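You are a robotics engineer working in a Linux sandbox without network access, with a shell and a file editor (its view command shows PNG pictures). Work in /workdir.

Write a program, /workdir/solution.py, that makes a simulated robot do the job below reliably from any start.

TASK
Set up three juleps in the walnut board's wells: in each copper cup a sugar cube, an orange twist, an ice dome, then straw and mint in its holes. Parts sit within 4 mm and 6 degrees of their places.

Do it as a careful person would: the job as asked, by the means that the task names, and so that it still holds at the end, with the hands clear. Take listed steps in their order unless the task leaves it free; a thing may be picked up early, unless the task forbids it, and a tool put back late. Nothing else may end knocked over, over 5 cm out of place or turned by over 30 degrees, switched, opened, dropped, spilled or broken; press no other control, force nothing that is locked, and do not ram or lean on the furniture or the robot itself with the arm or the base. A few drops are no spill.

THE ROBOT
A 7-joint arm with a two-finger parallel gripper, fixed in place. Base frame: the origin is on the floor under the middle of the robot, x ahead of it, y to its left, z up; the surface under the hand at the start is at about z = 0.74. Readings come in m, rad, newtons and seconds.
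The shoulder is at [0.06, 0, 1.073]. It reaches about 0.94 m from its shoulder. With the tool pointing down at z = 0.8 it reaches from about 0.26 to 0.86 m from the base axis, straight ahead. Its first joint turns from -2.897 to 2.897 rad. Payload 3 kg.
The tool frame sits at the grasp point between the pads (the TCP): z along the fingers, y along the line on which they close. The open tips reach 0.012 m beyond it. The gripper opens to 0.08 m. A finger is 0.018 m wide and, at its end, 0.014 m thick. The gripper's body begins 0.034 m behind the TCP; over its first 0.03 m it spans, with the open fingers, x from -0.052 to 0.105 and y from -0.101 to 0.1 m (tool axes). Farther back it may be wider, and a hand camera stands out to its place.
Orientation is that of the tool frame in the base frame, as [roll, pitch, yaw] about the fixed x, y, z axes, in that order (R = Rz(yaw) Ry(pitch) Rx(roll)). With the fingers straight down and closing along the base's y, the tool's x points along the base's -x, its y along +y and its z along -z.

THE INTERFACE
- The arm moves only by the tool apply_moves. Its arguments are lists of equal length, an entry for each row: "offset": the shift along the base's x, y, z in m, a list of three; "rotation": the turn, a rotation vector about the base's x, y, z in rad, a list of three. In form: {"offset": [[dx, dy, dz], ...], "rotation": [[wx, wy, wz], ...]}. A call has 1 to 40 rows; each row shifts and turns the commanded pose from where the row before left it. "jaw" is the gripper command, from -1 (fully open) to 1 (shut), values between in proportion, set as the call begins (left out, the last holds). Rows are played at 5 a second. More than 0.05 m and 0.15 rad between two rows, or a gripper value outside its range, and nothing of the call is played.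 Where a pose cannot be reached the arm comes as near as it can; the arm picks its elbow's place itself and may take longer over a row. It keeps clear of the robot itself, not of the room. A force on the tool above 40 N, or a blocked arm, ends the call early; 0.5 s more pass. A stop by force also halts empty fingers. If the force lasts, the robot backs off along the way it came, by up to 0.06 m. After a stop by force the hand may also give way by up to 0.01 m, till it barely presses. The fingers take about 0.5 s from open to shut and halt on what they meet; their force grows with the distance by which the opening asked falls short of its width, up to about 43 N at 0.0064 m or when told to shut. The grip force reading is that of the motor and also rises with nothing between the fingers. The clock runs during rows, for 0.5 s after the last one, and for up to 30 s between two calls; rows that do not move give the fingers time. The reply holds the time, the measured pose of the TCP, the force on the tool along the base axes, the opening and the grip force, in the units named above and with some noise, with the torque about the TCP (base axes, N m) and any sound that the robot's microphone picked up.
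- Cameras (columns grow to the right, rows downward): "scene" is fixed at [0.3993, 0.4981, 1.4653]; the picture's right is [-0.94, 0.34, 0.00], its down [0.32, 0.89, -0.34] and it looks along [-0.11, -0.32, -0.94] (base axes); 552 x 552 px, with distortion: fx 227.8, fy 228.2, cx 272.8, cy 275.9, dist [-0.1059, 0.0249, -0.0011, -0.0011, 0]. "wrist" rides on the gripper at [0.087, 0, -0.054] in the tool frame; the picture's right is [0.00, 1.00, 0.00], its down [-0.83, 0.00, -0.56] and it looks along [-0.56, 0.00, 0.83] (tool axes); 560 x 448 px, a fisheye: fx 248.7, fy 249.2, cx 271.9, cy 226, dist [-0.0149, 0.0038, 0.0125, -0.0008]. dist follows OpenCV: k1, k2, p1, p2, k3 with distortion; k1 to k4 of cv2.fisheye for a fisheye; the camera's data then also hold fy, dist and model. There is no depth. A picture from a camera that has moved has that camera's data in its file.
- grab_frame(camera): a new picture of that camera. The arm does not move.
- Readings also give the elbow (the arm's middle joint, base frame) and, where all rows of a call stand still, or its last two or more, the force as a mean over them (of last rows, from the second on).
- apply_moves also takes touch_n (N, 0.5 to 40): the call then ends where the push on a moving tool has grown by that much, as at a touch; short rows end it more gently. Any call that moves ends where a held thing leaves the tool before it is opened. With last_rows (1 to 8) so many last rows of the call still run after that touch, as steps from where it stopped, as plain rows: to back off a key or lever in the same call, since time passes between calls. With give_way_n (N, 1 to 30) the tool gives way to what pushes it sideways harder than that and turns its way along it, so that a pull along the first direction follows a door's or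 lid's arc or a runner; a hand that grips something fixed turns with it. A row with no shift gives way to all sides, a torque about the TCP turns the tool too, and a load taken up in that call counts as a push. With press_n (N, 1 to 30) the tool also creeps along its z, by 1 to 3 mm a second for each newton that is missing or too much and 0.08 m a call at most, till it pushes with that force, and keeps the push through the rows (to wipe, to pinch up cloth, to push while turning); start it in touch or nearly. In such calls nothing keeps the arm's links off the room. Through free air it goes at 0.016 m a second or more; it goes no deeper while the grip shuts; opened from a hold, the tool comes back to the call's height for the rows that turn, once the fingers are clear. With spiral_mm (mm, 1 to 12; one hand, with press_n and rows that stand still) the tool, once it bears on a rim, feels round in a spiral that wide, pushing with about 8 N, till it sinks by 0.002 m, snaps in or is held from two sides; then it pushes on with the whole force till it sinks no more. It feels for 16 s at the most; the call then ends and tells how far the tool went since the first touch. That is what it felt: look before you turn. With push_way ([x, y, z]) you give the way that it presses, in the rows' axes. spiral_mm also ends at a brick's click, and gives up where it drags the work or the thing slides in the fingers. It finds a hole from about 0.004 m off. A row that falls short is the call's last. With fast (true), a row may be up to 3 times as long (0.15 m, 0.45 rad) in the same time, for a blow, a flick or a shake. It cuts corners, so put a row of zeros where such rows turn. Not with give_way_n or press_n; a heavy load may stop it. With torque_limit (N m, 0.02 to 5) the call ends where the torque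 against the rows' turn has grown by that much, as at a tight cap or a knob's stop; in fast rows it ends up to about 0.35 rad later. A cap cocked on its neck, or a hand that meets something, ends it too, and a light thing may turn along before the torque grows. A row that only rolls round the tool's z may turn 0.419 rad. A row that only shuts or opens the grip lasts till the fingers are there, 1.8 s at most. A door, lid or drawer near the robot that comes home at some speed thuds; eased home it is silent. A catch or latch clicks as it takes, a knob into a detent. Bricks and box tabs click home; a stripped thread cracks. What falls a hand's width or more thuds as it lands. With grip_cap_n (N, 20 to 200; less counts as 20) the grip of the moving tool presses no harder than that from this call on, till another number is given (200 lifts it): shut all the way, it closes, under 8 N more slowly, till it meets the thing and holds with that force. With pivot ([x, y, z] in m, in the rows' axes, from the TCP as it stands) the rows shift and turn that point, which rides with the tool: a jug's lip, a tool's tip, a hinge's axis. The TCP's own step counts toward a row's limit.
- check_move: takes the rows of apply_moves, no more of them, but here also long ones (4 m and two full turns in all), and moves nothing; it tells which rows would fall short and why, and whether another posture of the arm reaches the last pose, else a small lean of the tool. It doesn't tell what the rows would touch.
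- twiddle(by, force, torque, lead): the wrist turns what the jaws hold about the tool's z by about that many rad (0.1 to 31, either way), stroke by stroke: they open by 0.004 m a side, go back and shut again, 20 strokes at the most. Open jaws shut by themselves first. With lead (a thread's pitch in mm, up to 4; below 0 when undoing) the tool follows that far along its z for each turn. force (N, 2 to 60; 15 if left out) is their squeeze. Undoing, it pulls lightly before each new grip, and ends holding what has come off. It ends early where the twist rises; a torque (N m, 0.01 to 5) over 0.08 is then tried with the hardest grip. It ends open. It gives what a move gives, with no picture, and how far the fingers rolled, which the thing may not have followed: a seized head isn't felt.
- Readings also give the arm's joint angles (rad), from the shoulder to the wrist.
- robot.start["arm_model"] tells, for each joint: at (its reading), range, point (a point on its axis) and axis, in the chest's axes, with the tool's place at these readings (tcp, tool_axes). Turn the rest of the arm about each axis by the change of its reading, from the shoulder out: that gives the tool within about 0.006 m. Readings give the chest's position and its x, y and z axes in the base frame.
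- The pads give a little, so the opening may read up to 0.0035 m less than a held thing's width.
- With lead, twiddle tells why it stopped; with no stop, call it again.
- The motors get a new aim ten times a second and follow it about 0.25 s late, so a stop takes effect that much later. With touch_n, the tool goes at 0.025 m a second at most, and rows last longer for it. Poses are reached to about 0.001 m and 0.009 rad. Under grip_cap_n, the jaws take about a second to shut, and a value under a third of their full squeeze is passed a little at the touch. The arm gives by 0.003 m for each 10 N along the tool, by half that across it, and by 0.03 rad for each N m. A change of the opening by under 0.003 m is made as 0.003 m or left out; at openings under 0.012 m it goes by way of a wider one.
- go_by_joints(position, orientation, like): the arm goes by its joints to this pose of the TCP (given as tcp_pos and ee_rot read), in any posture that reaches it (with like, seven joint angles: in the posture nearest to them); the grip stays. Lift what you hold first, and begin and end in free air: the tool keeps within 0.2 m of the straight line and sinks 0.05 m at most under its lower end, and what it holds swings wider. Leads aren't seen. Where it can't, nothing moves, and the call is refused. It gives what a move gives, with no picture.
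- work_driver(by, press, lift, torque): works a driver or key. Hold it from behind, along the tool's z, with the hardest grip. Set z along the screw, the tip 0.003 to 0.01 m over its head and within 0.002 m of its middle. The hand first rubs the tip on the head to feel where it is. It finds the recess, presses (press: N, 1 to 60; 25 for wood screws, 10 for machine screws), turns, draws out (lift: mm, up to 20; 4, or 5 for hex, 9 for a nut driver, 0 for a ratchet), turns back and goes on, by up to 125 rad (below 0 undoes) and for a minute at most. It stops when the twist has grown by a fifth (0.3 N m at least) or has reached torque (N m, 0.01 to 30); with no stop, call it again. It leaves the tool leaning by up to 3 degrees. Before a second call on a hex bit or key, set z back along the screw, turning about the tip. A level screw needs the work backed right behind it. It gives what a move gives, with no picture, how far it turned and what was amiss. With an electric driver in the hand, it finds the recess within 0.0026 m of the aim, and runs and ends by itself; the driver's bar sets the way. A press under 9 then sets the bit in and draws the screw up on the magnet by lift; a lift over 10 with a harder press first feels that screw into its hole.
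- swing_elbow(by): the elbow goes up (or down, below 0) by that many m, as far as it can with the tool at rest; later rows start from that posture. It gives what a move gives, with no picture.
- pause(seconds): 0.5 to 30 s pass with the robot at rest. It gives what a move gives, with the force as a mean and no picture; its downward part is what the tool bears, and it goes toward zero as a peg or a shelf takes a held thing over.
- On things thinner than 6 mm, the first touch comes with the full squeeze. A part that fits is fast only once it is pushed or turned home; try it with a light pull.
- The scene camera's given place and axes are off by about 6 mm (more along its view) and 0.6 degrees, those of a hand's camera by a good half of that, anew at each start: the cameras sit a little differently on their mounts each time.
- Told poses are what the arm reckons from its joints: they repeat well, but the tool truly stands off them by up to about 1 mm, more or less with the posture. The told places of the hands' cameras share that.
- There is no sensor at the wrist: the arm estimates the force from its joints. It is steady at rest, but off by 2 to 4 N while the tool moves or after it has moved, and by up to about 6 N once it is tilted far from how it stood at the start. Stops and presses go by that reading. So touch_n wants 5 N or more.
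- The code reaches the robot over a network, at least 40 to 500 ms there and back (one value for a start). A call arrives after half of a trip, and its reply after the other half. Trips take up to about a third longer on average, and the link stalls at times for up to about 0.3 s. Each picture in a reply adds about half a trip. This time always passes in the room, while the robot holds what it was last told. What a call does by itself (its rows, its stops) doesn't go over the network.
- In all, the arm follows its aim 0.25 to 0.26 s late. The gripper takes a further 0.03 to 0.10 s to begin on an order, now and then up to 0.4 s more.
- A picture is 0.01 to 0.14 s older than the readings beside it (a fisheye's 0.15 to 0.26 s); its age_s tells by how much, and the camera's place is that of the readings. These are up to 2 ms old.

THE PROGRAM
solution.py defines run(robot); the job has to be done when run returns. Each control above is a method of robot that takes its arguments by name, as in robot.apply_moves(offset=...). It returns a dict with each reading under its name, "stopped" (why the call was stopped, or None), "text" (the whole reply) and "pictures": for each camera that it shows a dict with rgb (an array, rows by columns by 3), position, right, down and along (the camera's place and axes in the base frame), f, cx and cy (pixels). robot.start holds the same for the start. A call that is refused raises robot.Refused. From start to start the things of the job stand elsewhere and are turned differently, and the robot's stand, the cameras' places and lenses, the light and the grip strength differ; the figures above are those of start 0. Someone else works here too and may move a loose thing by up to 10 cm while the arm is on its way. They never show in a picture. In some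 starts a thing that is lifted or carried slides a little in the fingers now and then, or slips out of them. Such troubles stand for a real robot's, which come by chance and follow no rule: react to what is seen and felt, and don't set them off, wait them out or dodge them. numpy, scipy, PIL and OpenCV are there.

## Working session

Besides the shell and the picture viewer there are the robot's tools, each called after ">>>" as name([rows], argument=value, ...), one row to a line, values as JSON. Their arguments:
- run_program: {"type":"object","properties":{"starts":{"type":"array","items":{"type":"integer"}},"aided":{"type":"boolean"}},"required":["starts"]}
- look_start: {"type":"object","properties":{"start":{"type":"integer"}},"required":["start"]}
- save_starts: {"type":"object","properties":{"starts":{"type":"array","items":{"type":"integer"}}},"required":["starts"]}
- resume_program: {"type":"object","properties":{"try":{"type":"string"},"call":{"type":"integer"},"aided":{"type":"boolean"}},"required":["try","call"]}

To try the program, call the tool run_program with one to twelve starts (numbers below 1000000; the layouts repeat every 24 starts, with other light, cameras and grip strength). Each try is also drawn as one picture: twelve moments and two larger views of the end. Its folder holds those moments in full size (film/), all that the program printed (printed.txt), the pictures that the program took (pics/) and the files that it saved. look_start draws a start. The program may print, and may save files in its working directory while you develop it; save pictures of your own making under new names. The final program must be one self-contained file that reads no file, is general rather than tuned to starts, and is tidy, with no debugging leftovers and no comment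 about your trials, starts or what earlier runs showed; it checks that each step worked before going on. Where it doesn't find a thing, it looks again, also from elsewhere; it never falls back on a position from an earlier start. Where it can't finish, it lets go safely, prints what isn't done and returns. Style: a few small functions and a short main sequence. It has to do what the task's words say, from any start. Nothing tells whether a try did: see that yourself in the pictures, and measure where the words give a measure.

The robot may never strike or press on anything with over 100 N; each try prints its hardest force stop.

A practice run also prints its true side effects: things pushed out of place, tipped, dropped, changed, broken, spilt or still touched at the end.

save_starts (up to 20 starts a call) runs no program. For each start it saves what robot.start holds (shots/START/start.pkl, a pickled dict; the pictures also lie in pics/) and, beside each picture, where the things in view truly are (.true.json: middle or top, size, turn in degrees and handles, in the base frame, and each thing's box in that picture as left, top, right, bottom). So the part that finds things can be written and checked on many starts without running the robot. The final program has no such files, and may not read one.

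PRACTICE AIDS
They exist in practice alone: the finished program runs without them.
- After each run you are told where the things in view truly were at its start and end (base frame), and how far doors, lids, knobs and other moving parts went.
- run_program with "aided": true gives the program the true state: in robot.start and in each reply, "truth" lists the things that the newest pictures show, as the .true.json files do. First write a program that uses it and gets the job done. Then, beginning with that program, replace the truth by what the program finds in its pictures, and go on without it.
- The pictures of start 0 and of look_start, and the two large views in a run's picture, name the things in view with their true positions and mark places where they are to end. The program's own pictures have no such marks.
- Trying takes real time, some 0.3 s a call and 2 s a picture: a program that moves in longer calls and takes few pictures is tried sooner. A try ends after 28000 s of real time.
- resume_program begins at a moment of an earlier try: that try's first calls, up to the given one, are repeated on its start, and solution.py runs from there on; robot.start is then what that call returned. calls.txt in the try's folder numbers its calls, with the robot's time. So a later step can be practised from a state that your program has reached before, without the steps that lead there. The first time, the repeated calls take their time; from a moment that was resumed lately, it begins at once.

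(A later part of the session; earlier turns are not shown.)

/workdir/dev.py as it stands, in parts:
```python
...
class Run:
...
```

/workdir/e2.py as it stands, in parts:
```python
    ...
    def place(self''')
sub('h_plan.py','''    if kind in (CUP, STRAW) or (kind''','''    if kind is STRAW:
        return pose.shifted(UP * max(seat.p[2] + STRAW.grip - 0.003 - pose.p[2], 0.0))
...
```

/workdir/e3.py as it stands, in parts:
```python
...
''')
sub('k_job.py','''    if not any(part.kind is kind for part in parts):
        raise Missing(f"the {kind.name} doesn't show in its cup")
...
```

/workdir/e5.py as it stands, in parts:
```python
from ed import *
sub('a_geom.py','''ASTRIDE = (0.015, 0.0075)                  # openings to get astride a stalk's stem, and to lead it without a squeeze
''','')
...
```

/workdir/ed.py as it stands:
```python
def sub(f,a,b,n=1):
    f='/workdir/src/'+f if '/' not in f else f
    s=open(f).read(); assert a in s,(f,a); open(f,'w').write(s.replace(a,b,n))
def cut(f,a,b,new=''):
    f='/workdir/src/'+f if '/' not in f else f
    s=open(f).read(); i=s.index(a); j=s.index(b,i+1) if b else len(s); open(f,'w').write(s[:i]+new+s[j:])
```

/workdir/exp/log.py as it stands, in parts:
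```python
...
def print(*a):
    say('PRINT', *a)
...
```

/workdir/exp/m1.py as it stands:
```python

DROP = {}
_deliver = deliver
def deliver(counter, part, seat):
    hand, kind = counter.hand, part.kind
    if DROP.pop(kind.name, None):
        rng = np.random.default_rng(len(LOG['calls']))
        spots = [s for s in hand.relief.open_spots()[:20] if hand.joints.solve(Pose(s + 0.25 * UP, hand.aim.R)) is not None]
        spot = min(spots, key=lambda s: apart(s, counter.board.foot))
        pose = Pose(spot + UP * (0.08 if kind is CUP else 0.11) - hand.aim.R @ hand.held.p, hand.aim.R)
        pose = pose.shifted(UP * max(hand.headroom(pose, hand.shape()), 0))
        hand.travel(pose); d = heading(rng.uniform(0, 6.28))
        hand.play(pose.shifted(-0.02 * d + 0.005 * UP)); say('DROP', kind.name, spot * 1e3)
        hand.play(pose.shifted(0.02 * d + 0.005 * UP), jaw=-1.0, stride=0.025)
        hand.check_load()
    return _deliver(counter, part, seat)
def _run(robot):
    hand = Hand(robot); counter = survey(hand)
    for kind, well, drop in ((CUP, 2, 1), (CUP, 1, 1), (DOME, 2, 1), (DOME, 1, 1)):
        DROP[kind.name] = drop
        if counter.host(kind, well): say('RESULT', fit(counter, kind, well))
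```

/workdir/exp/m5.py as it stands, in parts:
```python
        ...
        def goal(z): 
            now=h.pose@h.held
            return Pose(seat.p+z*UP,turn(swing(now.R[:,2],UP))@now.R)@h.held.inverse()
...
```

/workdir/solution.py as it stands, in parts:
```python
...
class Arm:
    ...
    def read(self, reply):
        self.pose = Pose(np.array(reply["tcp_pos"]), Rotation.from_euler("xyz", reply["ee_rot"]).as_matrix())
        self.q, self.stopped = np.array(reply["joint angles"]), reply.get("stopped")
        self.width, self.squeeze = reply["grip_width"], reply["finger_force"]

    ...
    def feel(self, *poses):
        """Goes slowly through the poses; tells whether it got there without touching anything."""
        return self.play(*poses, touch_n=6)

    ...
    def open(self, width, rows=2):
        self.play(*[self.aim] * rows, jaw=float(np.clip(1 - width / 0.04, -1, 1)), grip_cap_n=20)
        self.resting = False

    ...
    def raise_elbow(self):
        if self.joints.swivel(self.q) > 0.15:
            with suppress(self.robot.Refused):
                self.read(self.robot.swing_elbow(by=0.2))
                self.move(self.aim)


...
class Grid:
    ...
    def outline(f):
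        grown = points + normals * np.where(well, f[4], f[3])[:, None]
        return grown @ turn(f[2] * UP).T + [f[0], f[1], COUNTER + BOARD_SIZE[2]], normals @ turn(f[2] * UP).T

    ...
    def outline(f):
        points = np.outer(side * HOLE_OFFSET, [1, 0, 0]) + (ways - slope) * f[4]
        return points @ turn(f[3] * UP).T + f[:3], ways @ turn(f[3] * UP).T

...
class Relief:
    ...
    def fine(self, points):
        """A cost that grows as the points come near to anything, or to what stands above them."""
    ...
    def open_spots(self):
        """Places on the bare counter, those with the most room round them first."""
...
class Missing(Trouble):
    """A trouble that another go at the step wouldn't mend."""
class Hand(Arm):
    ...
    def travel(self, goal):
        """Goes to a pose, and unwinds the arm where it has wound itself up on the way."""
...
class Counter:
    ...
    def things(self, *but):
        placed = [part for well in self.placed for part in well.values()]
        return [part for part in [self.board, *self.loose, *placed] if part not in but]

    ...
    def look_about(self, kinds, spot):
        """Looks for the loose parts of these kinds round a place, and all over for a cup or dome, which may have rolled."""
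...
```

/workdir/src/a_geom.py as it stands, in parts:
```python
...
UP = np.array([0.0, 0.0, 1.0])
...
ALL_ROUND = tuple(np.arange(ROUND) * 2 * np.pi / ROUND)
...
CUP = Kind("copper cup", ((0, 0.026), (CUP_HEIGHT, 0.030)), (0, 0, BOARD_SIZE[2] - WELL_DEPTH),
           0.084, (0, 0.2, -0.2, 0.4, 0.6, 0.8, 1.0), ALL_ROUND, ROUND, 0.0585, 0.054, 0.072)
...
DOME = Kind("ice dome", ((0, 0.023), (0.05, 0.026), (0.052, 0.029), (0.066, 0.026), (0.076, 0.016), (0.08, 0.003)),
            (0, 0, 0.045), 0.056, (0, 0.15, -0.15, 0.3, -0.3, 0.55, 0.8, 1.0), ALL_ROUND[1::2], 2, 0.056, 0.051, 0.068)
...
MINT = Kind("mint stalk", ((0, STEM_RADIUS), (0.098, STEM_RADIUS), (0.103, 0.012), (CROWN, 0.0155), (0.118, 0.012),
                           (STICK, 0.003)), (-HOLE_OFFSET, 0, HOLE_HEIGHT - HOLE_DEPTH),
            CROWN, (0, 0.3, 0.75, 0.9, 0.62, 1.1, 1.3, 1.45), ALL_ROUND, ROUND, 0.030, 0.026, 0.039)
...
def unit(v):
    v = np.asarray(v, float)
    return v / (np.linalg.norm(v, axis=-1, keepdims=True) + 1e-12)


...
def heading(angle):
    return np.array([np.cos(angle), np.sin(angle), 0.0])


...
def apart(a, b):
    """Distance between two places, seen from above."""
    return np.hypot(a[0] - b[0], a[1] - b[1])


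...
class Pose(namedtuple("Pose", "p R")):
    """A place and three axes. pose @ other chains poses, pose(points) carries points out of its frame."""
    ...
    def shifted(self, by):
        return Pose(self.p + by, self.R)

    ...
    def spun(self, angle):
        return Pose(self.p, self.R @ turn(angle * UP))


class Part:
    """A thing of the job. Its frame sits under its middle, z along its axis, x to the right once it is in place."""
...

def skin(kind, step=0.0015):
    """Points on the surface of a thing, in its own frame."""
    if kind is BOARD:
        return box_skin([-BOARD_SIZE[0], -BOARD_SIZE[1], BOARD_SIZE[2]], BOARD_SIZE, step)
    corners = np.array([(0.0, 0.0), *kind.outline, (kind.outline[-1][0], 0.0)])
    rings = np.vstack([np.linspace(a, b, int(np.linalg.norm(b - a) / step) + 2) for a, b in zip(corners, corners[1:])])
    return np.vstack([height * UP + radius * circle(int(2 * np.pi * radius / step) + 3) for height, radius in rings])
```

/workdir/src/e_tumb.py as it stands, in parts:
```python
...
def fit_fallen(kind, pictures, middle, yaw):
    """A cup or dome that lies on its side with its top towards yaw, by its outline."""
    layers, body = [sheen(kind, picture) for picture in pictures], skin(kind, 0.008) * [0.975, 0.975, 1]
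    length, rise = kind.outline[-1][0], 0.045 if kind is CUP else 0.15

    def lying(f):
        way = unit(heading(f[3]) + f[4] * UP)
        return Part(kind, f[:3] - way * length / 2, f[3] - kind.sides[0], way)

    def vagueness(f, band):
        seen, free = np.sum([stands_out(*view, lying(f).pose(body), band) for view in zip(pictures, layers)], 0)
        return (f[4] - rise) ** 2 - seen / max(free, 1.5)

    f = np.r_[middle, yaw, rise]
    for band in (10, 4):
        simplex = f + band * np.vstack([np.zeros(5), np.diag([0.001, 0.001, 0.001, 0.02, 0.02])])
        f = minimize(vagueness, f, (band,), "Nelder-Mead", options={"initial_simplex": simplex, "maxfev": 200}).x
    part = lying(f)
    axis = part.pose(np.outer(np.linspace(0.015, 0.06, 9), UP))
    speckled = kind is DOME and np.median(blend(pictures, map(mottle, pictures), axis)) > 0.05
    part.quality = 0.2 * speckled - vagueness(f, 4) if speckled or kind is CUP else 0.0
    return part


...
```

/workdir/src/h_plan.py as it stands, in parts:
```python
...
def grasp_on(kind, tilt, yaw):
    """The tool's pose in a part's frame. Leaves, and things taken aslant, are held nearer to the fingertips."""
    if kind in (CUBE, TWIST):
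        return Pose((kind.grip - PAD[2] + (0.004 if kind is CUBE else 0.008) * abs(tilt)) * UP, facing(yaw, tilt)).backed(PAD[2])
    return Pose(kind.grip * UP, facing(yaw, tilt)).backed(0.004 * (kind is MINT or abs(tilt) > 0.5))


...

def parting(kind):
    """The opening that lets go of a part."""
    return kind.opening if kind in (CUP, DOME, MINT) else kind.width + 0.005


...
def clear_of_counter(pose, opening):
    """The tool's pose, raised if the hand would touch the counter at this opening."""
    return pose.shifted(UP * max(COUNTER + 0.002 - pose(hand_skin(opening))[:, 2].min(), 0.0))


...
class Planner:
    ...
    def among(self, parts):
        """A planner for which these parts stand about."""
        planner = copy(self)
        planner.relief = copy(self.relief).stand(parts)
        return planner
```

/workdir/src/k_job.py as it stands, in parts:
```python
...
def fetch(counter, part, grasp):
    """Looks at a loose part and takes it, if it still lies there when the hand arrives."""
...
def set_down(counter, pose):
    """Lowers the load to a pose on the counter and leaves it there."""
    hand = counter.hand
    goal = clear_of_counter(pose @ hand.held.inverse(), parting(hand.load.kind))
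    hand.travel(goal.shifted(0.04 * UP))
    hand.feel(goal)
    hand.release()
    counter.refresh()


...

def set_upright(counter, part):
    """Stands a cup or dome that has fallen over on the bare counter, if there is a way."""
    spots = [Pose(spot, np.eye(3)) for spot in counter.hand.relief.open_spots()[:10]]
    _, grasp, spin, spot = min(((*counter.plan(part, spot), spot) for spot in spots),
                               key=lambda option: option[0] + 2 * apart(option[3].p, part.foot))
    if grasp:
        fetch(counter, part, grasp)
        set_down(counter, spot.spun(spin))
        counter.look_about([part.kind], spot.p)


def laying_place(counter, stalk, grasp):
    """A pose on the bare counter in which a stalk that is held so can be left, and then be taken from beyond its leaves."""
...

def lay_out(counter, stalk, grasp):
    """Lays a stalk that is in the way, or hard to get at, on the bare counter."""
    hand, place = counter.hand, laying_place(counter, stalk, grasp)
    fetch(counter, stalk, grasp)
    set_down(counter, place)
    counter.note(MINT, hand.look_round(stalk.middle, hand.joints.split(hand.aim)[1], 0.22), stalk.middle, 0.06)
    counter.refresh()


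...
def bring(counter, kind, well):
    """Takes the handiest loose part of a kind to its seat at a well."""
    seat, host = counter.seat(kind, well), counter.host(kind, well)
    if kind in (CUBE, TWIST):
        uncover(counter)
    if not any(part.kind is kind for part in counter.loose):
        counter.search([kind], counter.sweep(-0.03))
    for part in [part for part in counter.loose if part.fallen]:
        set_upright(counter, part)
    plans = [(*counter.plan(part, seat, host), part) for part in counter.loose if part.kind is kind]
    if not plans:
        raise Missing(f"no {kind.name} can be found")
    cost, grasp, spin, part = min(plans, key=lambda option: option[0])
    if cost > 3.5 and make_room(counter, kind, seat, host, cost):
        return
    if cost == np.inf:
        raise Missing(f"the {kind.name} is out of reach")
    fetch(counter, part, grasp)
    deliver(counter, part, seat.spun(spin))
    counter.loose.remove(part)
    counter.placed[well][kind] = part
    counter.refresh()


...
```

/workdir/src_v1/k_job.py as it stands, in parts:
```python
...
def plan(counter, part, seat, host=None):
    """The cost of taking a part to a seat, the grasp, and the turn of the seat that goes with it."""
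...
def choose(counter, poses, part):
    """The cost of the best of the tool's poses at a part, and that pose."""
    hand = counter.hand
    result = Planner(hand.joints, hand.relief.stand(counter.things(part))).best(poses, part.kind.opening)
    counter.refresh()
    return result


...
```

```bash
cd /workdir; for s in 108 75 142; do echo "== $s"; grep -E "DROP|PRINT|about|searched|plan|close|STOP|RESULT|set_upright" runs/057_start$s/log.txt | cut -c1-170 | awk '/plan/{n++; if(n>4) next} !/plan/{n=0} 1' | head -48; done
```

```text
== 108
  76   85.2    plan [346.  784.6 787.5] 0.5 tilt 0.20
  76   85.2    plan [190.7 610.9 787.5] 0.0 tilt 0.00
  76   85.2    plan [270.7 686.3 787.5] 0.0 tilt 0.00
  85  124.0    close true-est [ 0.1 -1.3 -0.5] yaw 3 tilt 0
  98  139.0 DROP copper cup [384.3 320.  740. ]
  99  140.0 PRINT trouble: the copper cup slipped from the fingers
 108  150.0    about [array([346. , 784.6, 787.5]), array([270.7, 686.3, 787.5]), array([440.1, 194. , 766.5])]
 121  174.5    plan [440.1 194.  766.5] 1.0 tilt 0.60
 121  174.5    plan [440.1 194.  766.5] 1.0 tilt 0.60
 121  174.5    plan [440.1 194.  766.5] 1.0 tilt 0.60
 121  174.5    plan [440.1 194.  766.5] 1.0 tilt 0.60
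 129  198.8    close true-est [0.  1.6 0.9] yaw 3 tilt 87
 140  212.7    held set_upright/fetch off [0.6 0.4 0.6] tilt 87/87 yaw -1 w 57.9 f 18.3 level 
 143  226.1 STOP set_upright/set_down stopped in row 2: the force on the tool changed by as much as was asked; the commanded pose now lies on the row's line, as far along
 155  244.8    about [array([346. , 784.6, 787.5]), array([270.7, 686.3, 787.5]), array([323.2, 209.2, 787.5])]
 155  244.8    plan [346.  784.6 787.5] 0.5 tilt 0.20
 155  244.8    plan [270.7 686.3 787.5] 0.0 tilt 0.00
 155  244.8    plan [323.2 209.2 787.5] 0.5 tilt 0.40
 162  256.2    close true-est [ 0.4 -0.5 -0.5] yaw 7 tilt 0
 197  294.1 RESULT True
 197  294.1    plan [346.  784.6 787.5] 0.4 tilt 0.20
 197  294.1    plan [323.2 209.2 787.5] 0.5 tilt 0.40
 207  313.0    close true-est [-0.3 -0.5 -0.5] yaw 7 tilt 0
 220  332.6 DROP copper cup [270.3 606.  740. ]
 221  333.6 PRINT trouble: the copper cup slipped from the fingers
 230  343.9    about [array([323.2, 209.2, 787.5]), array([231.9, 713.8, 767.2])]
 245  369.2    plan [231.9 713.8 767.2] inf 
 245  369.2    plan [231.9 713.8 767.2] inf 
 245  369.2    plan [231.9 713.8 767.2] inf 
 245  369.2    plan [231.9 713.8 767.2] inf 
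 252  380.0    close true-est [ 0.  -0.6 -0.5] yaw 2 tilt 0
 295  434.1 RESULT True
 295  434.1    plan [231.9 713.8 767.2] inf 
 295  434.1    plan [231.9 713.8 767.2] inf 
 295  434.1    plan [231.9 713.8 767.2] inf 
 295  434.1    plan [231.9 713.8 767.2] inf 
 304  449.3    close true-est [-55.8  68.6  -0.7] yaw -1 tilt 0
 320  469.8 DROP ice dome [226.3 330.  740. ]
 321  470.8 PRINT trouble: the ice dome slipped from the fingers
 330  481.3    about [array([404.3, 635.5, 784.5]), array([460.2, 567.5, 784.5]), array([212.3, 334.1, 779.8])]
 330  481.3    plan [231.9 713.8 767.2] inf 
 330  481.3    plan [231.9 713.8 767.2] inf 
 330  481.3    plan [231.9 713.8 767.2] inf 
 330  481.3    plan [231.9 713.8 767.2] inf 
 339  497.6    close true-est [-0.8  0.5 -0.2] yaw -0 tilt 0
 368  530.2 RESULT True
 368  530.2    plan [231.9 713.8 767.2] inf 
 368  530.2    plan [231.9 713.8 767.2] inf 
== 75
  78   93.2    plan [474.  717.4 787.5] 0.2 tilt 0.20
  78   93.2    plan [381.7 378.  787.5] 0.0 tilt 0.00
  78   93.2    plan [369.9 580.5 787.5] 0.0 tilt 0.00
  85  130.3    close true-est [-0.   0.1 -0.5] yaw -1 tilt 0
  98  146.1 DROP copper cup [550.1 242.9 740. ]
  99  147.1 PRINT trouble: the copper cup slipped from the fingers
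 109  158.0    about [array([474. , 717.4, 787.5]), array([369.9, 580.5, 787.5]), array([491.6, 340.8, 765.6])]
 122  184.2    plan [491.6 340.8 765.6] 2.1 tilt 0.80
 122  184.2    plan [491.6 340.8 765.6] 2.1 tilt 0.80
 122  184.2    plan [491.6 340.8 765.6] 2.1 tilt 0.80
 122  184.2    plan [491.6 340.8 765.6] 2.1 tilt 0.80
 129  198.5    close true-est [-0.2 -1.4 -0.2] yaw 2 tilt 87
 140  212.6    held set_upright/fetch off [1.8 0.6 1.1] tilt 87/87 yaw 0 w 59.1 f 19.8 level 
 144  225.1 STOP set_upright/set_down stopped in row 1: the force on the tool changed by as much as was asked; the commanded pose now lies on the row's line, as far along
 148  231.0 SHORT set_upright/look_about time_s: 231.0 tcp_pos: [0.3479, 0.2454, 0.9518] ee_rot: [3.133, 0.428, -2.1] contact_force: [0.6, 0.1, -1.9] moment: [0.35, -0.08
 149  231.9 SHORT set_upright/look_about/unwind time_s: 231.9 tcp_pos: [0.3533, 0.2485, 0.9606] ee_rot: [3.135, 0.436, -2.089] contact_force: [-0.3, 0.1, -0.2] moment: [0
 150  232.7 SHORT set_upright/look_about/unwind time_s: 232.7 tcp_pos: [0.3543, 0.2473, 0.9642] ee_rot: [-3.14, 0.454, -2.086] contact_force: [0.3, -1.3, -0.3] moment: [0
 151  233.6 SHORT set_upright/look_about/unwind time_s: 233.6 tcp_pos: [0.3553, 0.247, 0.9669] ee_rot: [-3.133, 0.462, -2.091] contact_force: [-0.2, -0.2, -0.1] moment: [
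 152  234.4 SHORT set_upright/look_about/unwind time_s: 234.4 tcp_pos: [0.3558, 0.2467, 0.9697] ee_rot: [-3.114, 0.482, -2.082] contact_force: [-0.4, -0.3, -1.1] moment: 
 153  235.3 SHORT set_upright/look_about/unwind time_s: 235.3 tcp_pos: [0.3566, 0.2448, 0.9765] ee_rot: [-3.092, 0.502, -2.08] contact_force: [-0.3, 0.4, -1.4] moment: [0
 154  236.1 SHORT set_upright/look_about/unwind time_s: 236.1 tcp_pos: [0.3571, 0.2447, 0.9803] ee_rot: [-3.084, 0.522, -2.075] contact_force: [-0.6, -0.7, -1.3] moment: 
 155  237.0 SHORT set_upright/look_about/unwind time_s: 237.0 tcp_pos: [0.3573, 0.244, 0.9838] ee_rot: [-3.075, 0.53, -2.079] contact_force: [0.0, -0.4, -1.7] moment: [0.
 156  238.0 SHORT set_upright/look_about/unwind time_s: 238.0 tcp_pos: [0.3591, 0.243, 0.9904] ee_rot: [-3.056, 0.548, -2.07] contact_force: [-0.3, 0.3, -1.6] moment: [0.
 163  251.2    about [array([474. , 717.4, 787.5]), array([369.9, 580.5, 787.5]), array([308. , 187.5, 765.6])]
 163  251.2    plan [474.  717.4 787.5] 0.2 tilt 0.20
 163  251.2    plan [369.9 580.5 787.5] 0.0 tilt 0.00
 163  251.2    plan [308.  187.5 765.6] inf 
 170  268.4    close true-est [-0.3 -0.6 -0.5] yaw 7 tilt 0
 218  320.8 RESULT True
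 218  320.8    plan [308.  187.5 765.6] inf 
 218  320.8    plan [308.  187.5 765.6] inf 
 218  320.8    plan [308.  187.5 765.6] inf 
 218  320.8    plan [308.  187.5 765.6] inf 
 225  338.4    close true-est [ 0.1 -0.7 -0.5] yaw -1 tilt 0
 241  365.1 DROP copper cup [552.1 236.9 740. ]
 242  366.2 PRINT trouble: the copper cup slipped from the fingers
 251  376.4    about [array([308. , 187.5, 765.6]), array([567.3, 226.3, 787.5])]
 264  393.6    plan [308.  187.5 765.6] inf 
 264  393.6    plan [308.  187.5 765.6] inf 
 264  393.6    plan [308.  187.5 765.6] inf 
 264  393.6    plan [308.  187.5 765.6] inf 
 271  405.4    close true-est [-0.3 -0.2 -0.5] yaw -1 tilt 0
 308  447.9 RESULT True
 308  447.9    plan [308.  187.5 765.6] inf 
 308  447.9    plan [308.  187.5 765.6] inf 
 308  447.9    plan [308.  187.5 765.6] inf 
 308  447.9    plan [308.  187.5 765.6] inf 
 315  462.6    close true-est [-0.1 -1.  -0.6] yaw 0 tilt 0
== 142
  76   92.9    plan [739.7 335.3 787.5] 0.0 tilt 0.00
  76   92.9    plan [441.9 284.1 787.5] 0.0 tilt 0.00
  76   92.9    plan [621.5 285.1 787.5] 0.0 tilt 0.00
  83  125.7    close true-est [-0.7  0.5 -0.5] yaw -4 tilt 0
  97  145.9 DROP copper cup [531.5 228.7 740. ]
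  98  146.9 PRINT trouble: the copper cup slipped from the fingers
 107  157.3    about [array([621.8, 285.1, 787.5]), array([441.9, 283.6, 787.5]), array([509.8, 312.2, 767.9])]
 120  182.9    plan [509.8 312.2 767.9] inf 
 120  182.9    plan [509.8 312.2 767.9] inf 
 120  182.9    plan [509.8 312.2 767.9] inf 
 120  182.9    plan [509.8 312.2 767.9] inf 
 127  192.8    close true-est [-0.7 -1.1 -0.5] yaw 6 tilt 0
 147  214.6    about [array([441.9, 283.6, 787.5]), array([684.1, 289.7, 787.5]), array([508.9, 312.4, 766.5])]
 147  214.6 PRINT trouble: the copper cup isn't where it was
 147  214.6    plan [508.9 312.4 766.5] inf 
 147  214.6    plan [508.9 312.4 766.5] inf 
 147  214.6    plan [508.9 312.4 766.5] inf 
 147  214.6    plan [508.9 312.4 766.5] inf 
 154  232.8    close true-est [-0.5 -1.  -0.5] yaw -2 tilt 0
 189  272.1 RESULT True
 189  272.1    plan [508.9 312.4 766.5] inf 
 189  272.1    plan [508.9 312.4 766.5] inf 
 189  272.1    plan [508.9 312.4 766.5] inf 
 189  272.1    plan [508.9 312.4 766.5] inf 
 196  281.9    close true-est [-1.1 -0.7 -0.5] yaw 4 tilt 0
 212  301.5 DROP copper cup [553.5 216.7 740. ]
 213  302.5 PRINT trouble: the copper cup slipped from the fingers
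 222  313.0    about [array([646.5, 276.9, 764.2]), array([403. , 288.4, 765.2])]
 237  341.0    plan [646.5 276.9 764.2] inf 
 237  341.0    plan [646.5 276.9 764.2] inf 
 237  341.0    plan [646.5 276.9 764.2] inf 
 237  341.0    plan [646.5 276.9 764.2] inf 
 244  355.7    close true-est [ 0.2 -0.7  2. ] yaw -4 tilt 87
 258  373.4    held set_upright/fetch off [ 1.3  0.1 -0.1] tilt 87/87 yaw -2 w 57.9 f 17.7 level 
 260  383.1 STOP set_upright/set_down stopped in row 2: the force on the tool changed by as much as was asked; the commanded pose now lies on the row's line, as far along
 269  395.8    about [array([534.4, 231.2, 787.5]), array([646.2, 276.5, 766.4])]
 269  395.8    plan [534.4 231.2 787.5] 0.1 tilt 0.00
 269  395.8    plan [646.2 276.5 766.4] inf 
 276  415.9    close true-est [-0.8 -1.2 -0.5] yaw 0 tilt 0
 307  449.8 STOP set_cup/edge_in stopped in row 1: the force on the tool changed by as much as was asked; the commanded pose now lies on the row's line, as far along as t
 337  480.8 RESULT True
 337  480.8    plan [646.2 276.5 766.4] inf 
 337  480.8    plan [646.2 276.5 766.4] inf 
 337  480.8    plan [646.2 276.5 766.4] inf 
 337  480.8    plan [646.2 276.5 766.4] inf 
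 346  497.2    close true-est [-1.6 87.3  0.2] yaw 1 tilt 0
 359  515.6 DROP ice dome [531.5 228.7 740. ]
 360  516.6 PRINT trouble: the ice dome slipped from the fingers
```

```bash
cd /workdir && python3 - <<'E'
from dev import *
for name,a,b in (('057_start75',138,149),('057_start108',140,148)):
    r=Run(name)
    for i in range(a,b):
        c=r.L['calls'][i]; print(i+1,c['tag'],c['name'][:5],np.array(c['tcp_pos'] or 0)*1e3,np.array(c['ee_rot'] or 0),c['contact_force'],c['grip_width'],np.array(c['joint angles'] or 0), (c['stopped'] or '')[:30])
E
for s in 112 119 21; do echo "== $s"; grep -E "DROP|PRINT|about|searched|plan|STOP|RESULT|set_upright" runs/057_start$s/log.txt | grep -v SHORT | cut -c1-150 | awk '/plan/{n++; if(n>1) next} !/plan/{n=0} 1' | head -34; done;  grep -E "DROP|PRINT|about|searched|plan|STOP|RESULT|set_upright" runs/057_start75/log.txt | grep -v SHORT | cut -c1-150 | awk '/plan/{n++; if(n>1) next} !/plan/{n=0} 1' | tail -14
```

```text
139 set_upright/fetch/frame apply [471.  372.1 802.7] [-2.8  -0.68 -1.22] [-1.6, -0.3, -1.3] 0.0591 [ 1.02  0.56 -0.13  2.08 -1.    0.84 -0.31] 
140 set_upright/fetch/frame grab_ 0.0 0 None None 0 
141 set_upright/set_down apply [387.9 247.9 865.9] [-3.14  0.79 -2.09] [-0.5, 0.4, -2.2] 0.0591 [-1.06  0.79  1.28  2.61 -2.85  0.19  1.74] 
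142 set_upright/set_down/unwind apply [ 435.3  283.5 1090. ] [ 3.14  0.8  -2.1 ] [-0.4, 0.5, -1.8] 0.0591 [-1.88  0.23  2.26  2.31 -2.37 -0.46  1.82] 
143 set_upright/set_down apply [387.6 248.  865.4] [-3.14  0.8  -2.1 ] [-1.5, -0.7, -1.9] 0.0591 [-1.16  0.98  1.25  2.66 -2.6   0.29  1.29] 
144 set_upright/set_down apply [387.7 248.  858. ] [-3.14  0.8  -2.1 ] [-0.5, -0.6, -1.7] 0.0591 [-1.15  1.01  1.22  2.65 -2.62  0.3   1.28] stopped in row 1: the force on
145 set_upright/set_down apply [387.7 248.  858.1] [ 3.14  0.8  -2.1 ] [-0.4, -0.6, -0.5] 0.072 [-1.15  1.01  1.22  2.65 -2.62  0.3   1.28] 
146 set_upright/set_down apply [373.8 223.3 885.7] [-3.14  0.8  -2.1 ] [-0.6, 0.2, -2.4] 0.072 [-1.32  0.94  1.32  2.74 -2.54  0.23  1.22] 
147 set_upright/look_about apply [373.5 223.2 885.9] [-3.14  0.8  -2.1 ] [-0.6, 0.5, -2.8] 0.0596 [-1.32  0.94  1.32  2.74 -2.54  0.23  1.22] 
148 set_upright/look_about apply [347.9 245.4 951.8] [ 3.13  0.43 -2.1 ] [0.6, 0.1, -1.9] 0.0596 [-2.38  0.08  2.84  2.51 -2.58 -0.41  2.08] 
149 set_upright/look_about/unwind apply [353.3 248.5 960.6] [ 3.13  0.44 -2.09] [-0.3, 0.1, -0.2] 0.0596 [-2.37  0.08  2.84  2.48 -2.6  -0.43  2.09] 
141 set_upright/set_down apply [332.7 204.8 867. ] [ 3.01  0.56 -0.89] [0.9, -0.9, -1.9] 0.0579 [ 0.13 -0.03  0.33  2.71  0.69  0.87 -2.39] 
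142 set_upright/set_down apply [324.4 208.8 866.4] [ 3.14  0.59 -0.53] [-0.6, -1.5, -1.2] 0.0579 [ 0.14 -0.01  0.33  2.69  0.64  0.92 -2.65] 
143 set_upright/set_down apply [324.6 209.  828.1] [-3.14  0.59 -0.52] [-0.1, -1.0, -0.6] 0.0579 [ 0.15  0.12  0.33  2.68  0.66  0.81 -2.71] stopped in row 2: the force on
144 set_upright/set_down apply [324.6 209.  828.1] [-3.14  0.59 -0.52] [-0.1, -1.1, 0.4] 0.072 [ 0.15  0.12  0.33  2.68  0.66  0.81 -2.71] 
145 set_upright/set_down apply [344.4 197.5 861.6] [-3.14  0.59 -0.52] [-1.3, -1.5, 0.6] 0.072 [ 0.12  0.04  0.3   2.65  0.59  0.92 -2.67] 
146 set_upright/look_about apply [344.3 197.6 861.5] [-3.14  0.59 -0.52] [-1.3, -1.5, 0.5] 0.06 [ 0.12  0.04  0.3   2.65  0.59  0.92 -2.67] 
147 set_upright/look_about apply [276.3 124.6 973.2] [ 2.93  0.06 -0.51] [-0.6, -1.4, -0.4] 0.06 [ 0.14 -0.78  0.46  2.94  0.27  1.16 -2.32] 
148 set_upright/look_about/frame grab_ 0.0 0 None None 0 
== 112
  76   86.7    plan [415.9 437.8 787.5] 0.0 tilt 0.00
  98  137.9 DROP copper cup [355.2 370.7 740. ]
  99  138.9 PRINT trouble: the copper cup slipped from the fingers
 172  225.1    searched [(array([538.9, 426.2, 787.5]), np.float64(1.0), np.float64(0.79)), (array([664.5, 492.1, 787.5]), np.float64(1.0), np.float64
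 172  225.1    about [array([538.9, 426.2, 787.5]), array([664.5, 492.1, 787.5])]
 187  277.9    plan [538.9 426.2 787.5] 0.0 tilt 0.00
 235  330.9 RESULT True
 235  330.9    plan [664.5 492.1 787.5] 0.0 tilt 0.00
 259  368.2 DROP copper cup [573.2 204.7 740. ]
 260  369.2 PRINT trouble: the copper cup slipped from the fingers
 331  453.5    searched [(array([577. , 223.5, 787.5]), np.float64(1.0), np.float64(0.83))]
 331  453.5    about [array([577. , 223.5, 787.5])]
 346  506.3    plan [577.  223.5 787.5] 0.0 tilt 0.00
 394  559.8 RESULT True
 394  559.8    plan [679.5 372.8 784. ] 0.0 tilt 0.00
 417  593.0 DROP ice dome [573.2 204.7 740. ]
 418  594.0 PRINT trouble: the ice dome slipped from the fingers
 427  603.5    about [array([679.5, 372.8, 784. ]), array([678.7, 197.2, 784. ]), array([572.3, 224.9, 779.7])]
 427  603.5    plan [679.5 372.8 784. ] 0.0 tilt 0.00
 467  654.1 RESULT True
 467  654.1    plan [679.5 372.8 784. ] 0.0 tilt 0.00
 489  685.4 DROP ice dome [573.2 204.7 740. ]
 490  686.4 PRINT trouble: the ice dome slipped from the fingers
 499  696.8    about [array([679.5, 372.8, 784. ]), array([593.8, 207. , 780. ])]
 499  696.8    plan [679.5 372.8 784. ] 0.0 tilt 0.00
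 539  745.6 RESULT True
== 119
  78   91.8    plan [457.6 179.7 787.5] 0.8 tilt 0.60
 108  162.4 DROP copper cup [489.4 -46.1 740. ]
 109  163.5 PRINT trouble: the copper cup slipped from the fingers
 118  173.5    about [array([566.8, 297.7, 787.5]), array([742.8, 298.7, 787.5]), array([405.3,   5.3, 787.3])]
 131  198.9    plan [405.3   5.3 787.3] 2.2 tilt 1.00
 149  230.9    held set_upright/fetch off [-0.1  0.5 -0.3] tilt 86/85 yaw 6 w 57.9 f 21.0 level 
 151  239.4 STOP set_upright/set_down stopped in row 2: the force on the tool changed by as much as was asked; the commanded pose now lies on the row'
 161  259.1    about [array([566.8, 297.7, 787.5]), array([742.8, 298.7, 787.5]), array([359.6, 154.3, 787.5])]
 161  259.1    plan [566.8 297.7 787.5] 0.8 tilt 0.60
 222  346.3 RESULT True
 222  346.3    plan [742.8 298.7 787.5] 0.2 tilt 0.20
 250  389.9 DROP copper cup [491.4 -46.1 740. ]
 251  390.9 PRINT trouble: the copper cup slipped from the fingers
 322  478.2    searched [(array([358.7, 154.2, 787.5]), np.float64(1.0), np.float64(0.77)), (array([492.4,  13.7, 785.4]), np.float64(0.06), np.float6
 322  478.2    about [array([358.7, 154.2, 787.5]), array([492.4,  13.7, 785.4])]
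 337  531.4    plan [492.4  13.7 785.4] 1.5 tilt 1.00
 355  560.2    held set_upright/fetch off [-0.2  0.1  0.7] tilt 86/86 yaw 0 w 57.6 f 21.5 level 
 357  571.1 STOP set_upright/set_down stopped in row 2: the force on the tool changed by as much as was asked; the commanded pose now lies on the row'
 369  592.7    about [array([358.7, 154.2, 787.5]), array([ 397.5, -240. ,  787.5])]
 369  592.7    plan [358.7 154.2 787.5] 0.5 tilt 0.40
 417  656.4 RESULT True
 417  656.4    plan [681.6 176.3 784. ] 1.4 tilt 0.55
 437  685.0 DROP ice dome [569.4 185.9 740. ]
 438  686.0 PRINT trouble: the ice dome slipped from the fingers
 447  696.3    about [array([673.9,   0.6, 784.2]), array([677.6,  88.6, 784.6]), array([532.6, 223.4, 764.7])]
 447  696.3    plan [532.6 223.4 764.7] 1.7 tilt 0.80
 470  736.5    held set_upright/fetch off [2.  1.2 0.6] tilt 81/77 yaw -37 w 55.7 f 21.0 level 
 474  751.4 STOP set_upright/set_down stopped in row 2: the force on the tool changed by as much as was asked; the commanded pose now lies on the row'
 486  773.1    about [array([673.9,   0.6, 784.2]), array([677.6,  88.6, 784.6]), array([653.1, 263.9, 780.4])]
 486  773.1    plan [673.9   0.6 784.2] 2.0 tilt 0.55
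 519  824.4 STOP set_dome/feel_in stopped in row 2: the force on the tool changed by as much as was asked; the commanded pose now lies on the row's li
 531  843.0 RESULT True
 531  843.0    plan [673.9   0.6 784.2] 0.3 tilt 0.15
 553  869.5 DROP ice dome [605.4  47.9 740. ]
== 21
  76   98.7    plan [ 73.5 714.4 787.5] 0.0 tilt 0.00
 100  153.9 STOP  stopped in row 4: the held thing left the tool; the commanded pose is now the measured one [-0.8, 0.0, 0.9] [0.1053, 0.7051, 0.8998]
 100  153.9 PRINT trouble: the copper cup slipped from the fingers
 109  166.8    about [array([143. , 611.9, 787.5]), array([224.3, 823.5, 787.5]), array([-34.6, 620.7, 766.2])]
 122  196.2    plan [-34.6 620.7 766.2] 1.0 tilt 0.60
 140  226.1    held set_upright/fetch off [ 2.4 -1.9  0.5] tilt 87/87 yaw 4 w 57.8 f 16.7 level 
 142  234.7 STOP set_upright/set_down stopped in row 2: the force on the tool changed by as much as was asked; the commanded pose now lies on the row'
 154  256.9    about [array([224.3, 823.5, 787.5]), array([143. , 612.2, 787.5]), array([ 98.3, 507.1, 787.5])]
 154  256.9    plan [224.3 823.5 787.5] 0.5 tilt 0.40
 203  321.8 RESULT True
 203  321.8    plan [224.3 823.5 787.5] 0.5 tilt 0.40
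 224  355.7 DROP copper cup [294.2 396.4 740. ]
 225  356.8 PRINT trouble: the copper cup slipped from the fingers
 236  369.8    about [array([224.3, 823.5, 787.5]), array([313.1, 390.5, 787.5])]
 249  387.6    plan [224.3 823.5 787.5] 0.5 tilt 0.40
 286  438.7 STOP set_cup/edge_in stopped in row 1: the force on the tool changed by as much as was asked; the commanded pose now lies on the row's lin
 314  469.2 RESULT True
 314  469.2    plan [348.1 696.9 783.5] 0.0 tilt 0.00
 336  506.2 DROP ice dome [292.2 396.4 740. ]
 337  507.3 PRINT trouble: the ice dome slipped from the fingers
 346  517.8    about [array([402.4, 627.7, 783.5]), array([293.9, 766.2, 783.4]), array([258.8, 354.1, 764.8])]
 346  517.8    plan [258.8 354.1 764.8] inf 
 399  604.6 STOP reseat/set_dome/feel_in stopped in row 2: the force on the tool changed by as much as was asked; the commanded pose now lies on the r
 410  616.1    plan [176.7 422.9 836.6] 6.2 tilt 0.00
 436  649.9 RESULT True
 436  649.9    plan [258.8 354.1 764.8] inf 
 459  690.0 DROP ice dome [230.2 604.4 740. ]
 460  691.1 PRINT trouble: the ice dome slipped from the fingers
 469  701.6    about [array([258.8, 354.1, 764.8]), array([244.5, 598.2, 779.4])]
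 469  701.6    plan [258.8 354.1 764.8] inf 
 502  748.1 RESULT True
 332  485.3 PRINT trouble: the ice dome slipped from the fingers
 342  496.6    about [array([658.3, 459. , 784.4]), array([594.1, 519.2, 784.4]), array([584.4, 245.8, 766. ])]
 342  496.6    plan [308.  187.5 765.6] inf 
 380  556.3 RESULT True
 380  556.3    plan [308.  187.5 765.6] inf 
 403  593.1 DROP ice dome [406.1 266.9 740. ]
 404  594.1 PRINT trouble: the ice dome slipped from the fingers
 413  604.4    about [array([584.4, 245.8, 766. ]), array([414.7, 241.6, 766. ])]
 413  604.4    plan [308.  187.5 765.6] inf 
 434  643.8    held set_upright/fetch off [ 2.9 -0.4  1. ] tilt 81/77 yaw -41 w 55.7 f 20.3 level 
 438  658.2 STOP set_upright/set_down stopped in row 2: the force on the tool changed by as much as was asked; the commanded pose now lies on the row'
 447  671.1    about [array([584.4, 245.8, 766. ]), array([321.8, 297.7, 780. ])]
 447  671.1    plan [584.4 245.8 766. ] inf 
 484  716.9 RESULT True
```

```bash
cd /workdir && python3 - <<'E'
from ed import *
cut('k_job.py','def set_upright(','def lay_out(','''def laying_place(counter, part, grasp):
    """A pose on the bare counter in which a part that is held so can be left lying, and then be taken from beyond its top."""
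    planner, kind, best = counter.planner.among(counter.things(part)), part.kind, (np.inf, None)
    for spot, yaw in product(planner.relief.open_spots()[:16], ALL_ROUND[::2]):
        if best[0] > 0.5:
            foot = spot + kind.outline[0][1] * UP - 0.55 * kind.outline[-1][0] * heading(yaw)
            laid = Part(kind, foot, yaw, unit(heading(yaw) + slope_of(kind) * UP)).pose
            rolled = min((laid.spun(angle) for angle in ALL_ROUND), key=lambda pose: (pose @ grasp).R[2, 2])
            cost = 3 * planner.relief.fine(laid(skin(kind, 0.004)) + 0.006 * UP)
            for pose in (laid @ grasp_on(kind, 0.75, 0.0), clear_of_counter(rolled @ grasp, kind.opening)):
                cost += planner.best([(pose, 0.0)], kind.opening)[0] if cost < best[0] else 0.0
            best = min(best, (cost, rolled), key=lambda option: option[0])
    if best[0] == np.inf:
        raise Missing(f"there is no room to lay the {kind.name} out")
    return best[1]


def set_upright(counter, part):
    """Stands a fallen cup or dome on the bare counter, or first turns it round; tells whether there was a way."""
    spots = [Pose(spot, np.eye(3)) for spot in counter.hand.relief.open_spots()[:10]]
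    cost, grasp, spin, spot = min(((*counter.plan(part, spot), spot) for spot in spots),
                                  key=lambda option: option[0] + 2 * apart(option[3].p, part.foot))
    place, (risk, across) = spot.spun(spin), counter.choose(side_grasps(part), part)
    if risk + 3 < cost:
        grasp, place = across, laying_place(counter, part, across)
    if grasp:
        fetch(counter, part, grasp)
        set_down(counter, place)
        counter.look_about([part.kind], part.middle)
    return bool(grasp)


''')
sub('k_job.py','''    for part in [part for part in counter.loose if part.fallen]:
        set_upright(counter, part)
''','''    if any(set_upright(counter, part) for part in counter.loose if part.fallen):
        return
''')
sub('k_job.py','''    hand.travel(goal.shifted(0.04 * UP))
    hand.feel(goal)
''','''    hand.travel(goal.shifted(0.04 * UP))
    hand.raise_elbow()
    if not hand.feel(goal) and hand.pose.p[2] > goal.p[2] + 0.008:
        hand.feel(goal)
''')
sub('h_plan.py','''def parting(kind):''','''def side_grasps(part):
    """Tool poses that take a fallen cup or dome across its axis."""
    return [(part.pose @ grasp_on(part.kind, tilt, yaw), 0.0)
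            for tilt, yaw in product(np.outer([1, -1], [1.0, 1.3, 1.6, 1.9, 2.2]).flat, part.kind.sides)]


def parting(kind):''')
sub('a_geom.py','''def skin(kind''','''def slope_of(kind):
    """How the axis of a cup, dome or stalk rises as it lies on the counter."""
    return {CUP: 0.045, DOME: 0.15, MINT: 0.12}[kind]


def skin(kind''')
sub('e_tumb.py',"0.045 if kind is CUP else 0.15","slope_of(kind)")
E
./mk.sh exp/log.py exp/m1.py && python3 -c "exec(open('solution.py').read())" && rm -f log.txt
```

```text
(no output)
```

>>> run_program(starts=[108,75,21,142], aided=true)

```text
start 108: the program ran to its end; ended at 706 s after 530 calls; force stops 0; side effects: none; picture: runs/058_start108/film.png
truly, at the start (base frame, m): walnut serving board middle [0.369, 0.46, 0.751], turned -48.0 degrees; copper julep cup middle [0.191, 0.61, 0.787], turned -102.0 degrees; white sugar cube middle [0.509, 0.341, 0.751], turned -45.0 degrees; orange twist middle [0.541, 0.309, 0.751], turned -51.0 degrees; crushed ice dome middle [0.404, 0.636, 0.784], turned -51.0 degrees; black paper straw middle [0.657, 0.493, 0.808], turned -48.0 degrees; mint stalk middle [0.461, 0.72, 0.749], turned 40.0 degrees; copper julep cup middle [0.271, 0.686, 0.787], turned 142.0 degrees; white sugar cube middle [0.542, 0.375, 0.751], turned -38.0 degrees; orange twist middle [0.574, 0.342, 0.751], turned -45.0 degrees; crushed ice dome middle [0.46, 0.568, 0.784], turned -51.0 degrees; black paper straw middle [0.69, 0.456, 0.808], turned -48.0 degrees; mint stalk middle [0.379, 0.28, 0.749], turned -123.0 degrees; copper julep cup middle [0.346, 0.784, 0.787], turned 22.0 degrees; white sugar cube middle [0.575, 0.408, 0.751], turned -31.0 degrees; orange twist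 middle [0.607, 0.375, 0.751], turned -39.0 degrees
truly, at the end (base frame, m): walnut serving board middle [0.369, 0.46, 0.751], turned -48.0 degrees; copper julep cup middle [0.427, 0.396, 0.799], turned -150.0 degrees; white sugar cube middle [0.509, 0.341, 0.751], turned -45.0 degrees; orange twist middle [0.541, 0.309, 0.751], turned -51.0 degrees; crushed ice dome middle [0.219, 0.339, 0.78], turned -51.0 degrees; black paper straw middle [0.657, 0.493, 0.808], turned -48.0 degrees; mint stalk middle [0.461, 0.72, 0.749], turned 40.0 degrees; copper julep cup middle [0.369, 0.461, 0.799], turned -107.0 degrees; white sugar cube middle [0.542, 0.375, 0.751], turned -38.0 degrees; orange twist middle [0.574, 0.342, 0.751], turned -45.0 degrees; crushed ice dome middle [0.427, 0.396, 0.837], turned -48.0 degrees; black paper straw middle [0.69, 0.456, 0.808], turned -48.0 degrees; mint stalk middle [0.361, 0.287, 0.749], turned -118.0 degrees; copper julep cup middle [0.346, 0.784, 0.787], turned 22.0 degrees; white sugar cube middle [0.575, 0.408, 0.751], turned -31.0 degrees; orange twist middle [0.607, 0.375, 0.751], turned -39.0 degrees

start 75: the program ran to its end; ended at 681 s after 496 calls; force stops 0; side effects: jl cup1 on the floor; jl mint2 on the floor; picture: runs/058_start75/film.png
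truly, at the start (base frame, m): walnut serving board middle [0.522, 0.43, 0.751], turned -46.0 degrees; copper julep cup middle [0.37, 0.58, 0.787], turned 157.0 degrees; white sugar cube middle [0.646, 0.272, 0.751], turned -49.0 degrees; orange twist middle [0.677, 0.237, 0.751], turned -55.0 degrees; crushed ice dome middle [0.53, 0.579, 0.784], turned -43.0 degrees; black paper straw middle [0.812, 0.428, 0.808], turned -51.0 degrees; mint stalk middle [0.684, 0.58, 0.749], turned -104.0 degrees; copper julep cup middle [0.382, 0.378, 0.787], turned -136.0 degrees; white sugar cube middle [0.682, 0.303, 0.751], turned -42.0 degrees; orange twist middle [0.712, 0.268, 0.751], turned -49.0 degrees; crushed ice dome middle [0.594, 0.519, 0.784], turned -43.0 degrees; black paper straw middle [0.844, 0.389, 0.808], turned -51.0 degrees; mint stalk middle [0.487, 0.282, 0.749], turned 0.0 degrees; copper julep cup middle [0.474, 0.717, 0.787], turned -16.0 degrees; white sugar cube middle [0.717, 0.334, 0.751], turned -35.0 degrees; orange twist middle [0.748, 0.299, 0.751], turned -43.0 degrees
truly, at the end (base frame, m): walnut serving board middle [0.522, 0.43, 0.751], turned -46.0 degrees; copper julep cup middle [0.583, 0.368, 0.799], turned 6.0 degrees; orange twist middle [0.794, 0.236, 0.751], turned 47.0 degrees; crushed ice dome middle [0.583, 0.367, 0.837], turned -46.0 degrees; black paper straw middle [0.812, 0.428, 0.808], turned -51.0 degrees; mint stalk middle [0.684, 0.58, 0.749], turned -104.0 degrees; white sugar cube middle [0.687, 0.306, 0.751], turned -53.0 degrees; orange twist middle [0.712, 0.268, 0.751], turned -49.0 degrees; crushed ice dome middle [0.594, 0.519, 0.784], turned -43.0 degrees; black paper straw middle [0.844, 0.389, 0.808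], turned -51.0 degrees; mint stalk middle [0.487, 0.282, 0.749], turned 0.0 degrees; copper julep cup middle [0.522, 0.431, 0.799], turned -107.0 degrees; white sugar cube middle [0.717, 0.334, 0.751], turned -35.0 degrees; orange twist middle [0.748, 0.299, 0.751], turned -43.0 degrees; crushed ice dome middle [0.522, 0.43, 0.837], turned -45.0 degrees; black paper straw middle [0.876, 0.351, 0.808], turned -51.0 degrees

start 21: the program ran to its end; ended at 1057 s after 625 calls; force stops 0; side effects: jl mint2 on the floor; picture: runs/058_start21/film.png
truly, at the start (base frame, m): walnut serving board middle [0.242, 0.483, 0.751], turned -136.0 degrees; copper julep cup middle [0.075, 0.714, 0.787], turned -167.0 degrees; white sugar cube middle [0.382, 0.447, 0.751], turned -38.0 degrees; orange twist middle [0.419, 0.419, 0.751], turned -44.0 degrees; crushed ice dome middle [0.296, 0.766, 0.784], turned -52.0 degrees; black paper straw middle [0.523, 0.614, 0.808], turned -45.0 degrees; mint stalk middle [0.569, 0.483, 0.749], turned 124.0 degrees; copper julep cup middle [0.144, 0.612, 0.787], turned -55.0 degrees; white sugar cube middle [0.411, 0.484, 0.751], turned -31.0 degrees; orange twist middle [0.447, 0.456, 0.751], turned -38.0 degrees; crushed ice dome middle [0.35, 0.697, 0.784], turned -52.0 degrees; black paper straw middle [0.558, 0.579, 0.808], turned -45.0 degrees; mint stalk middle [0.255, 0.667, 0.749], turned -152.0 degrees; copper julep cup middle [0.226, 0.823, 0.787], turned 46.0 degrees; white sugar cube middle [0.44, 0.521, 0.751], turned -24.0 degrees; orange twist middle [0.476, 0.493, 0.751], turned -32.0 degrees
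truly, at the end (base frame, m): walnut serving board middle [0.242, 0.483, 0.751], turned -137.0 degrees; copper julep cup middle [0.282, 0.25, 0.787], turned 165.0 degrees; white sugar cube middle [0.382, 0.447, 0.751], turned -38.0 degrees; orange twist middle [0.419, 0.419, 0.751], turned -44.0 degrees; crushed ice dome middle [0.242, 0.483, 0.837], turned -136.0 degrees; black paper straw middle [0.523, 0.614, 0.808], turned -45.0 degrees; mint stalk middle [0.569, 0.483, 0.749], turned 124.0 degrees; copper julep cup middle [0.177, 0.423, 0.799], turned 170.0 degrees; white sugar cube middle [0.411, 0.484, 0.751], turned -31.0 degrees; orange twist middle [0.447, 0.456, 0.751], turned -38.0 degrees; crushed ice dome middle [0.262, 0.342, 0.767], turned -40.0 degrees; black paper straw middle [0.558, 0.579, 0.808], turned -45.0 degrees; mint stalk middle [0.259, 0.669, 0.749], turned -148.0 degrees; copper julep cup middle [0.241, 0.484, 0.799], turned -46.0 degrees; white sugar cube middle [0.44, 0.521, 0.751], turned -24.0 degrees; orange twist middle [0.476, 0.493, 0.751], turned -32.0 degrees

start 142: the program ran to its end; ended at 743 s after 497 calls; force stops 0; side effects: none; picture: runs/058_start142/film.png
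truly, at the start (base frame, m): walnut serving board middle [0.443, 0.13, 0.751], turned -10.0 degrees; copper julep cup middle [0.441, 0.283, 0.787], turned 163.0 degrees; white sugar cube middle [0.577, -0.135, 0.751], turned -92.0 degrees; orange twist middle [0.576, -0.181, 0.751], turned -98.0 degrees; crushed ice dome middle [0.679, 0.188, 0.784], turned -89.0 degrees; black paper straw middle [0.793, -0.059, 0.808], turned -92.0 degrees; mint stalk middle [0.504, -0.022, 0.749], turned -16.0 degrees; copper julep cup middle [0.621, 0.284, 0.787], turned 36.0 degrees; white sugar cube middle [0.624, -0.136, 0.751], turned -85.0 degrees; orange twist middle [0.623, -0.182, 0.751], turned -92.0 degrees; crushed ice dome middle [0.679, 0.1, 0.784], turned -89.0 degrees; black paper straw middle [0.792, -0.109, 0.808], turned -92.0 degrees; mint stalk middle [0.762, 0.078, 0.749], turned 29.0 degrees; copper julep cup middle [0.739, 0.335, 0.787], turned -169.0 degrees; white sugar cube middle [0.671, -0.137, 0.751], turned -78.0 degrees; orange twist middle [0.67, -0.183, 0.751], turned -86.0 degrees
truly, at the end (base frame, m): walnut serving board middle [0.443, 0.131, 0.751], turned -10.0 degrees; copper julep cup middle [0.443, 0.131, 0.799], turned -66.0 degrees; white sugar cube middle [0.577, -0.135, 0.751], turned -92.0 degrees; orange twist middle [0.576, -0.181, 0.751], turned -98.0 degrees; crushed ice dome middle [0.443, 0.131, 0.837], turned -9.0 degrees; black paper straw middle [0.793, -0.059, 0.808], turned -92.0 degrees; mint stalk middle [0.504, -0.022, 0.749], turned -16.0 degrees; copper julep cup middle [0.529, 0.117, 0.799], turned 11.0 degrees; white sugar cube middle [0.624, -0.136, 0.751], turned -85.0 degrees; orange twist middle [0.623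, -0.182, 0.751], turned -92.0 degrees; crushed ice dome middle [0.51, 0.228, 0.766], turned -50.0 degrees; black paper straw middle [0.792, -0.109, 0.808], turned -92.0 degrees; mint stalk middle [0.762, 0.078, 0.749], turned 29.0 degrees; copper julep cup middle [0.609, 0.185, 0.767], turned 8.0 degrees; white sugar cube middle [0.671, -0.137, 0.751], turned -78.0 degrees; orange twist middle [0.67, -0.183, 0.751], turned -86.0 degrees
```

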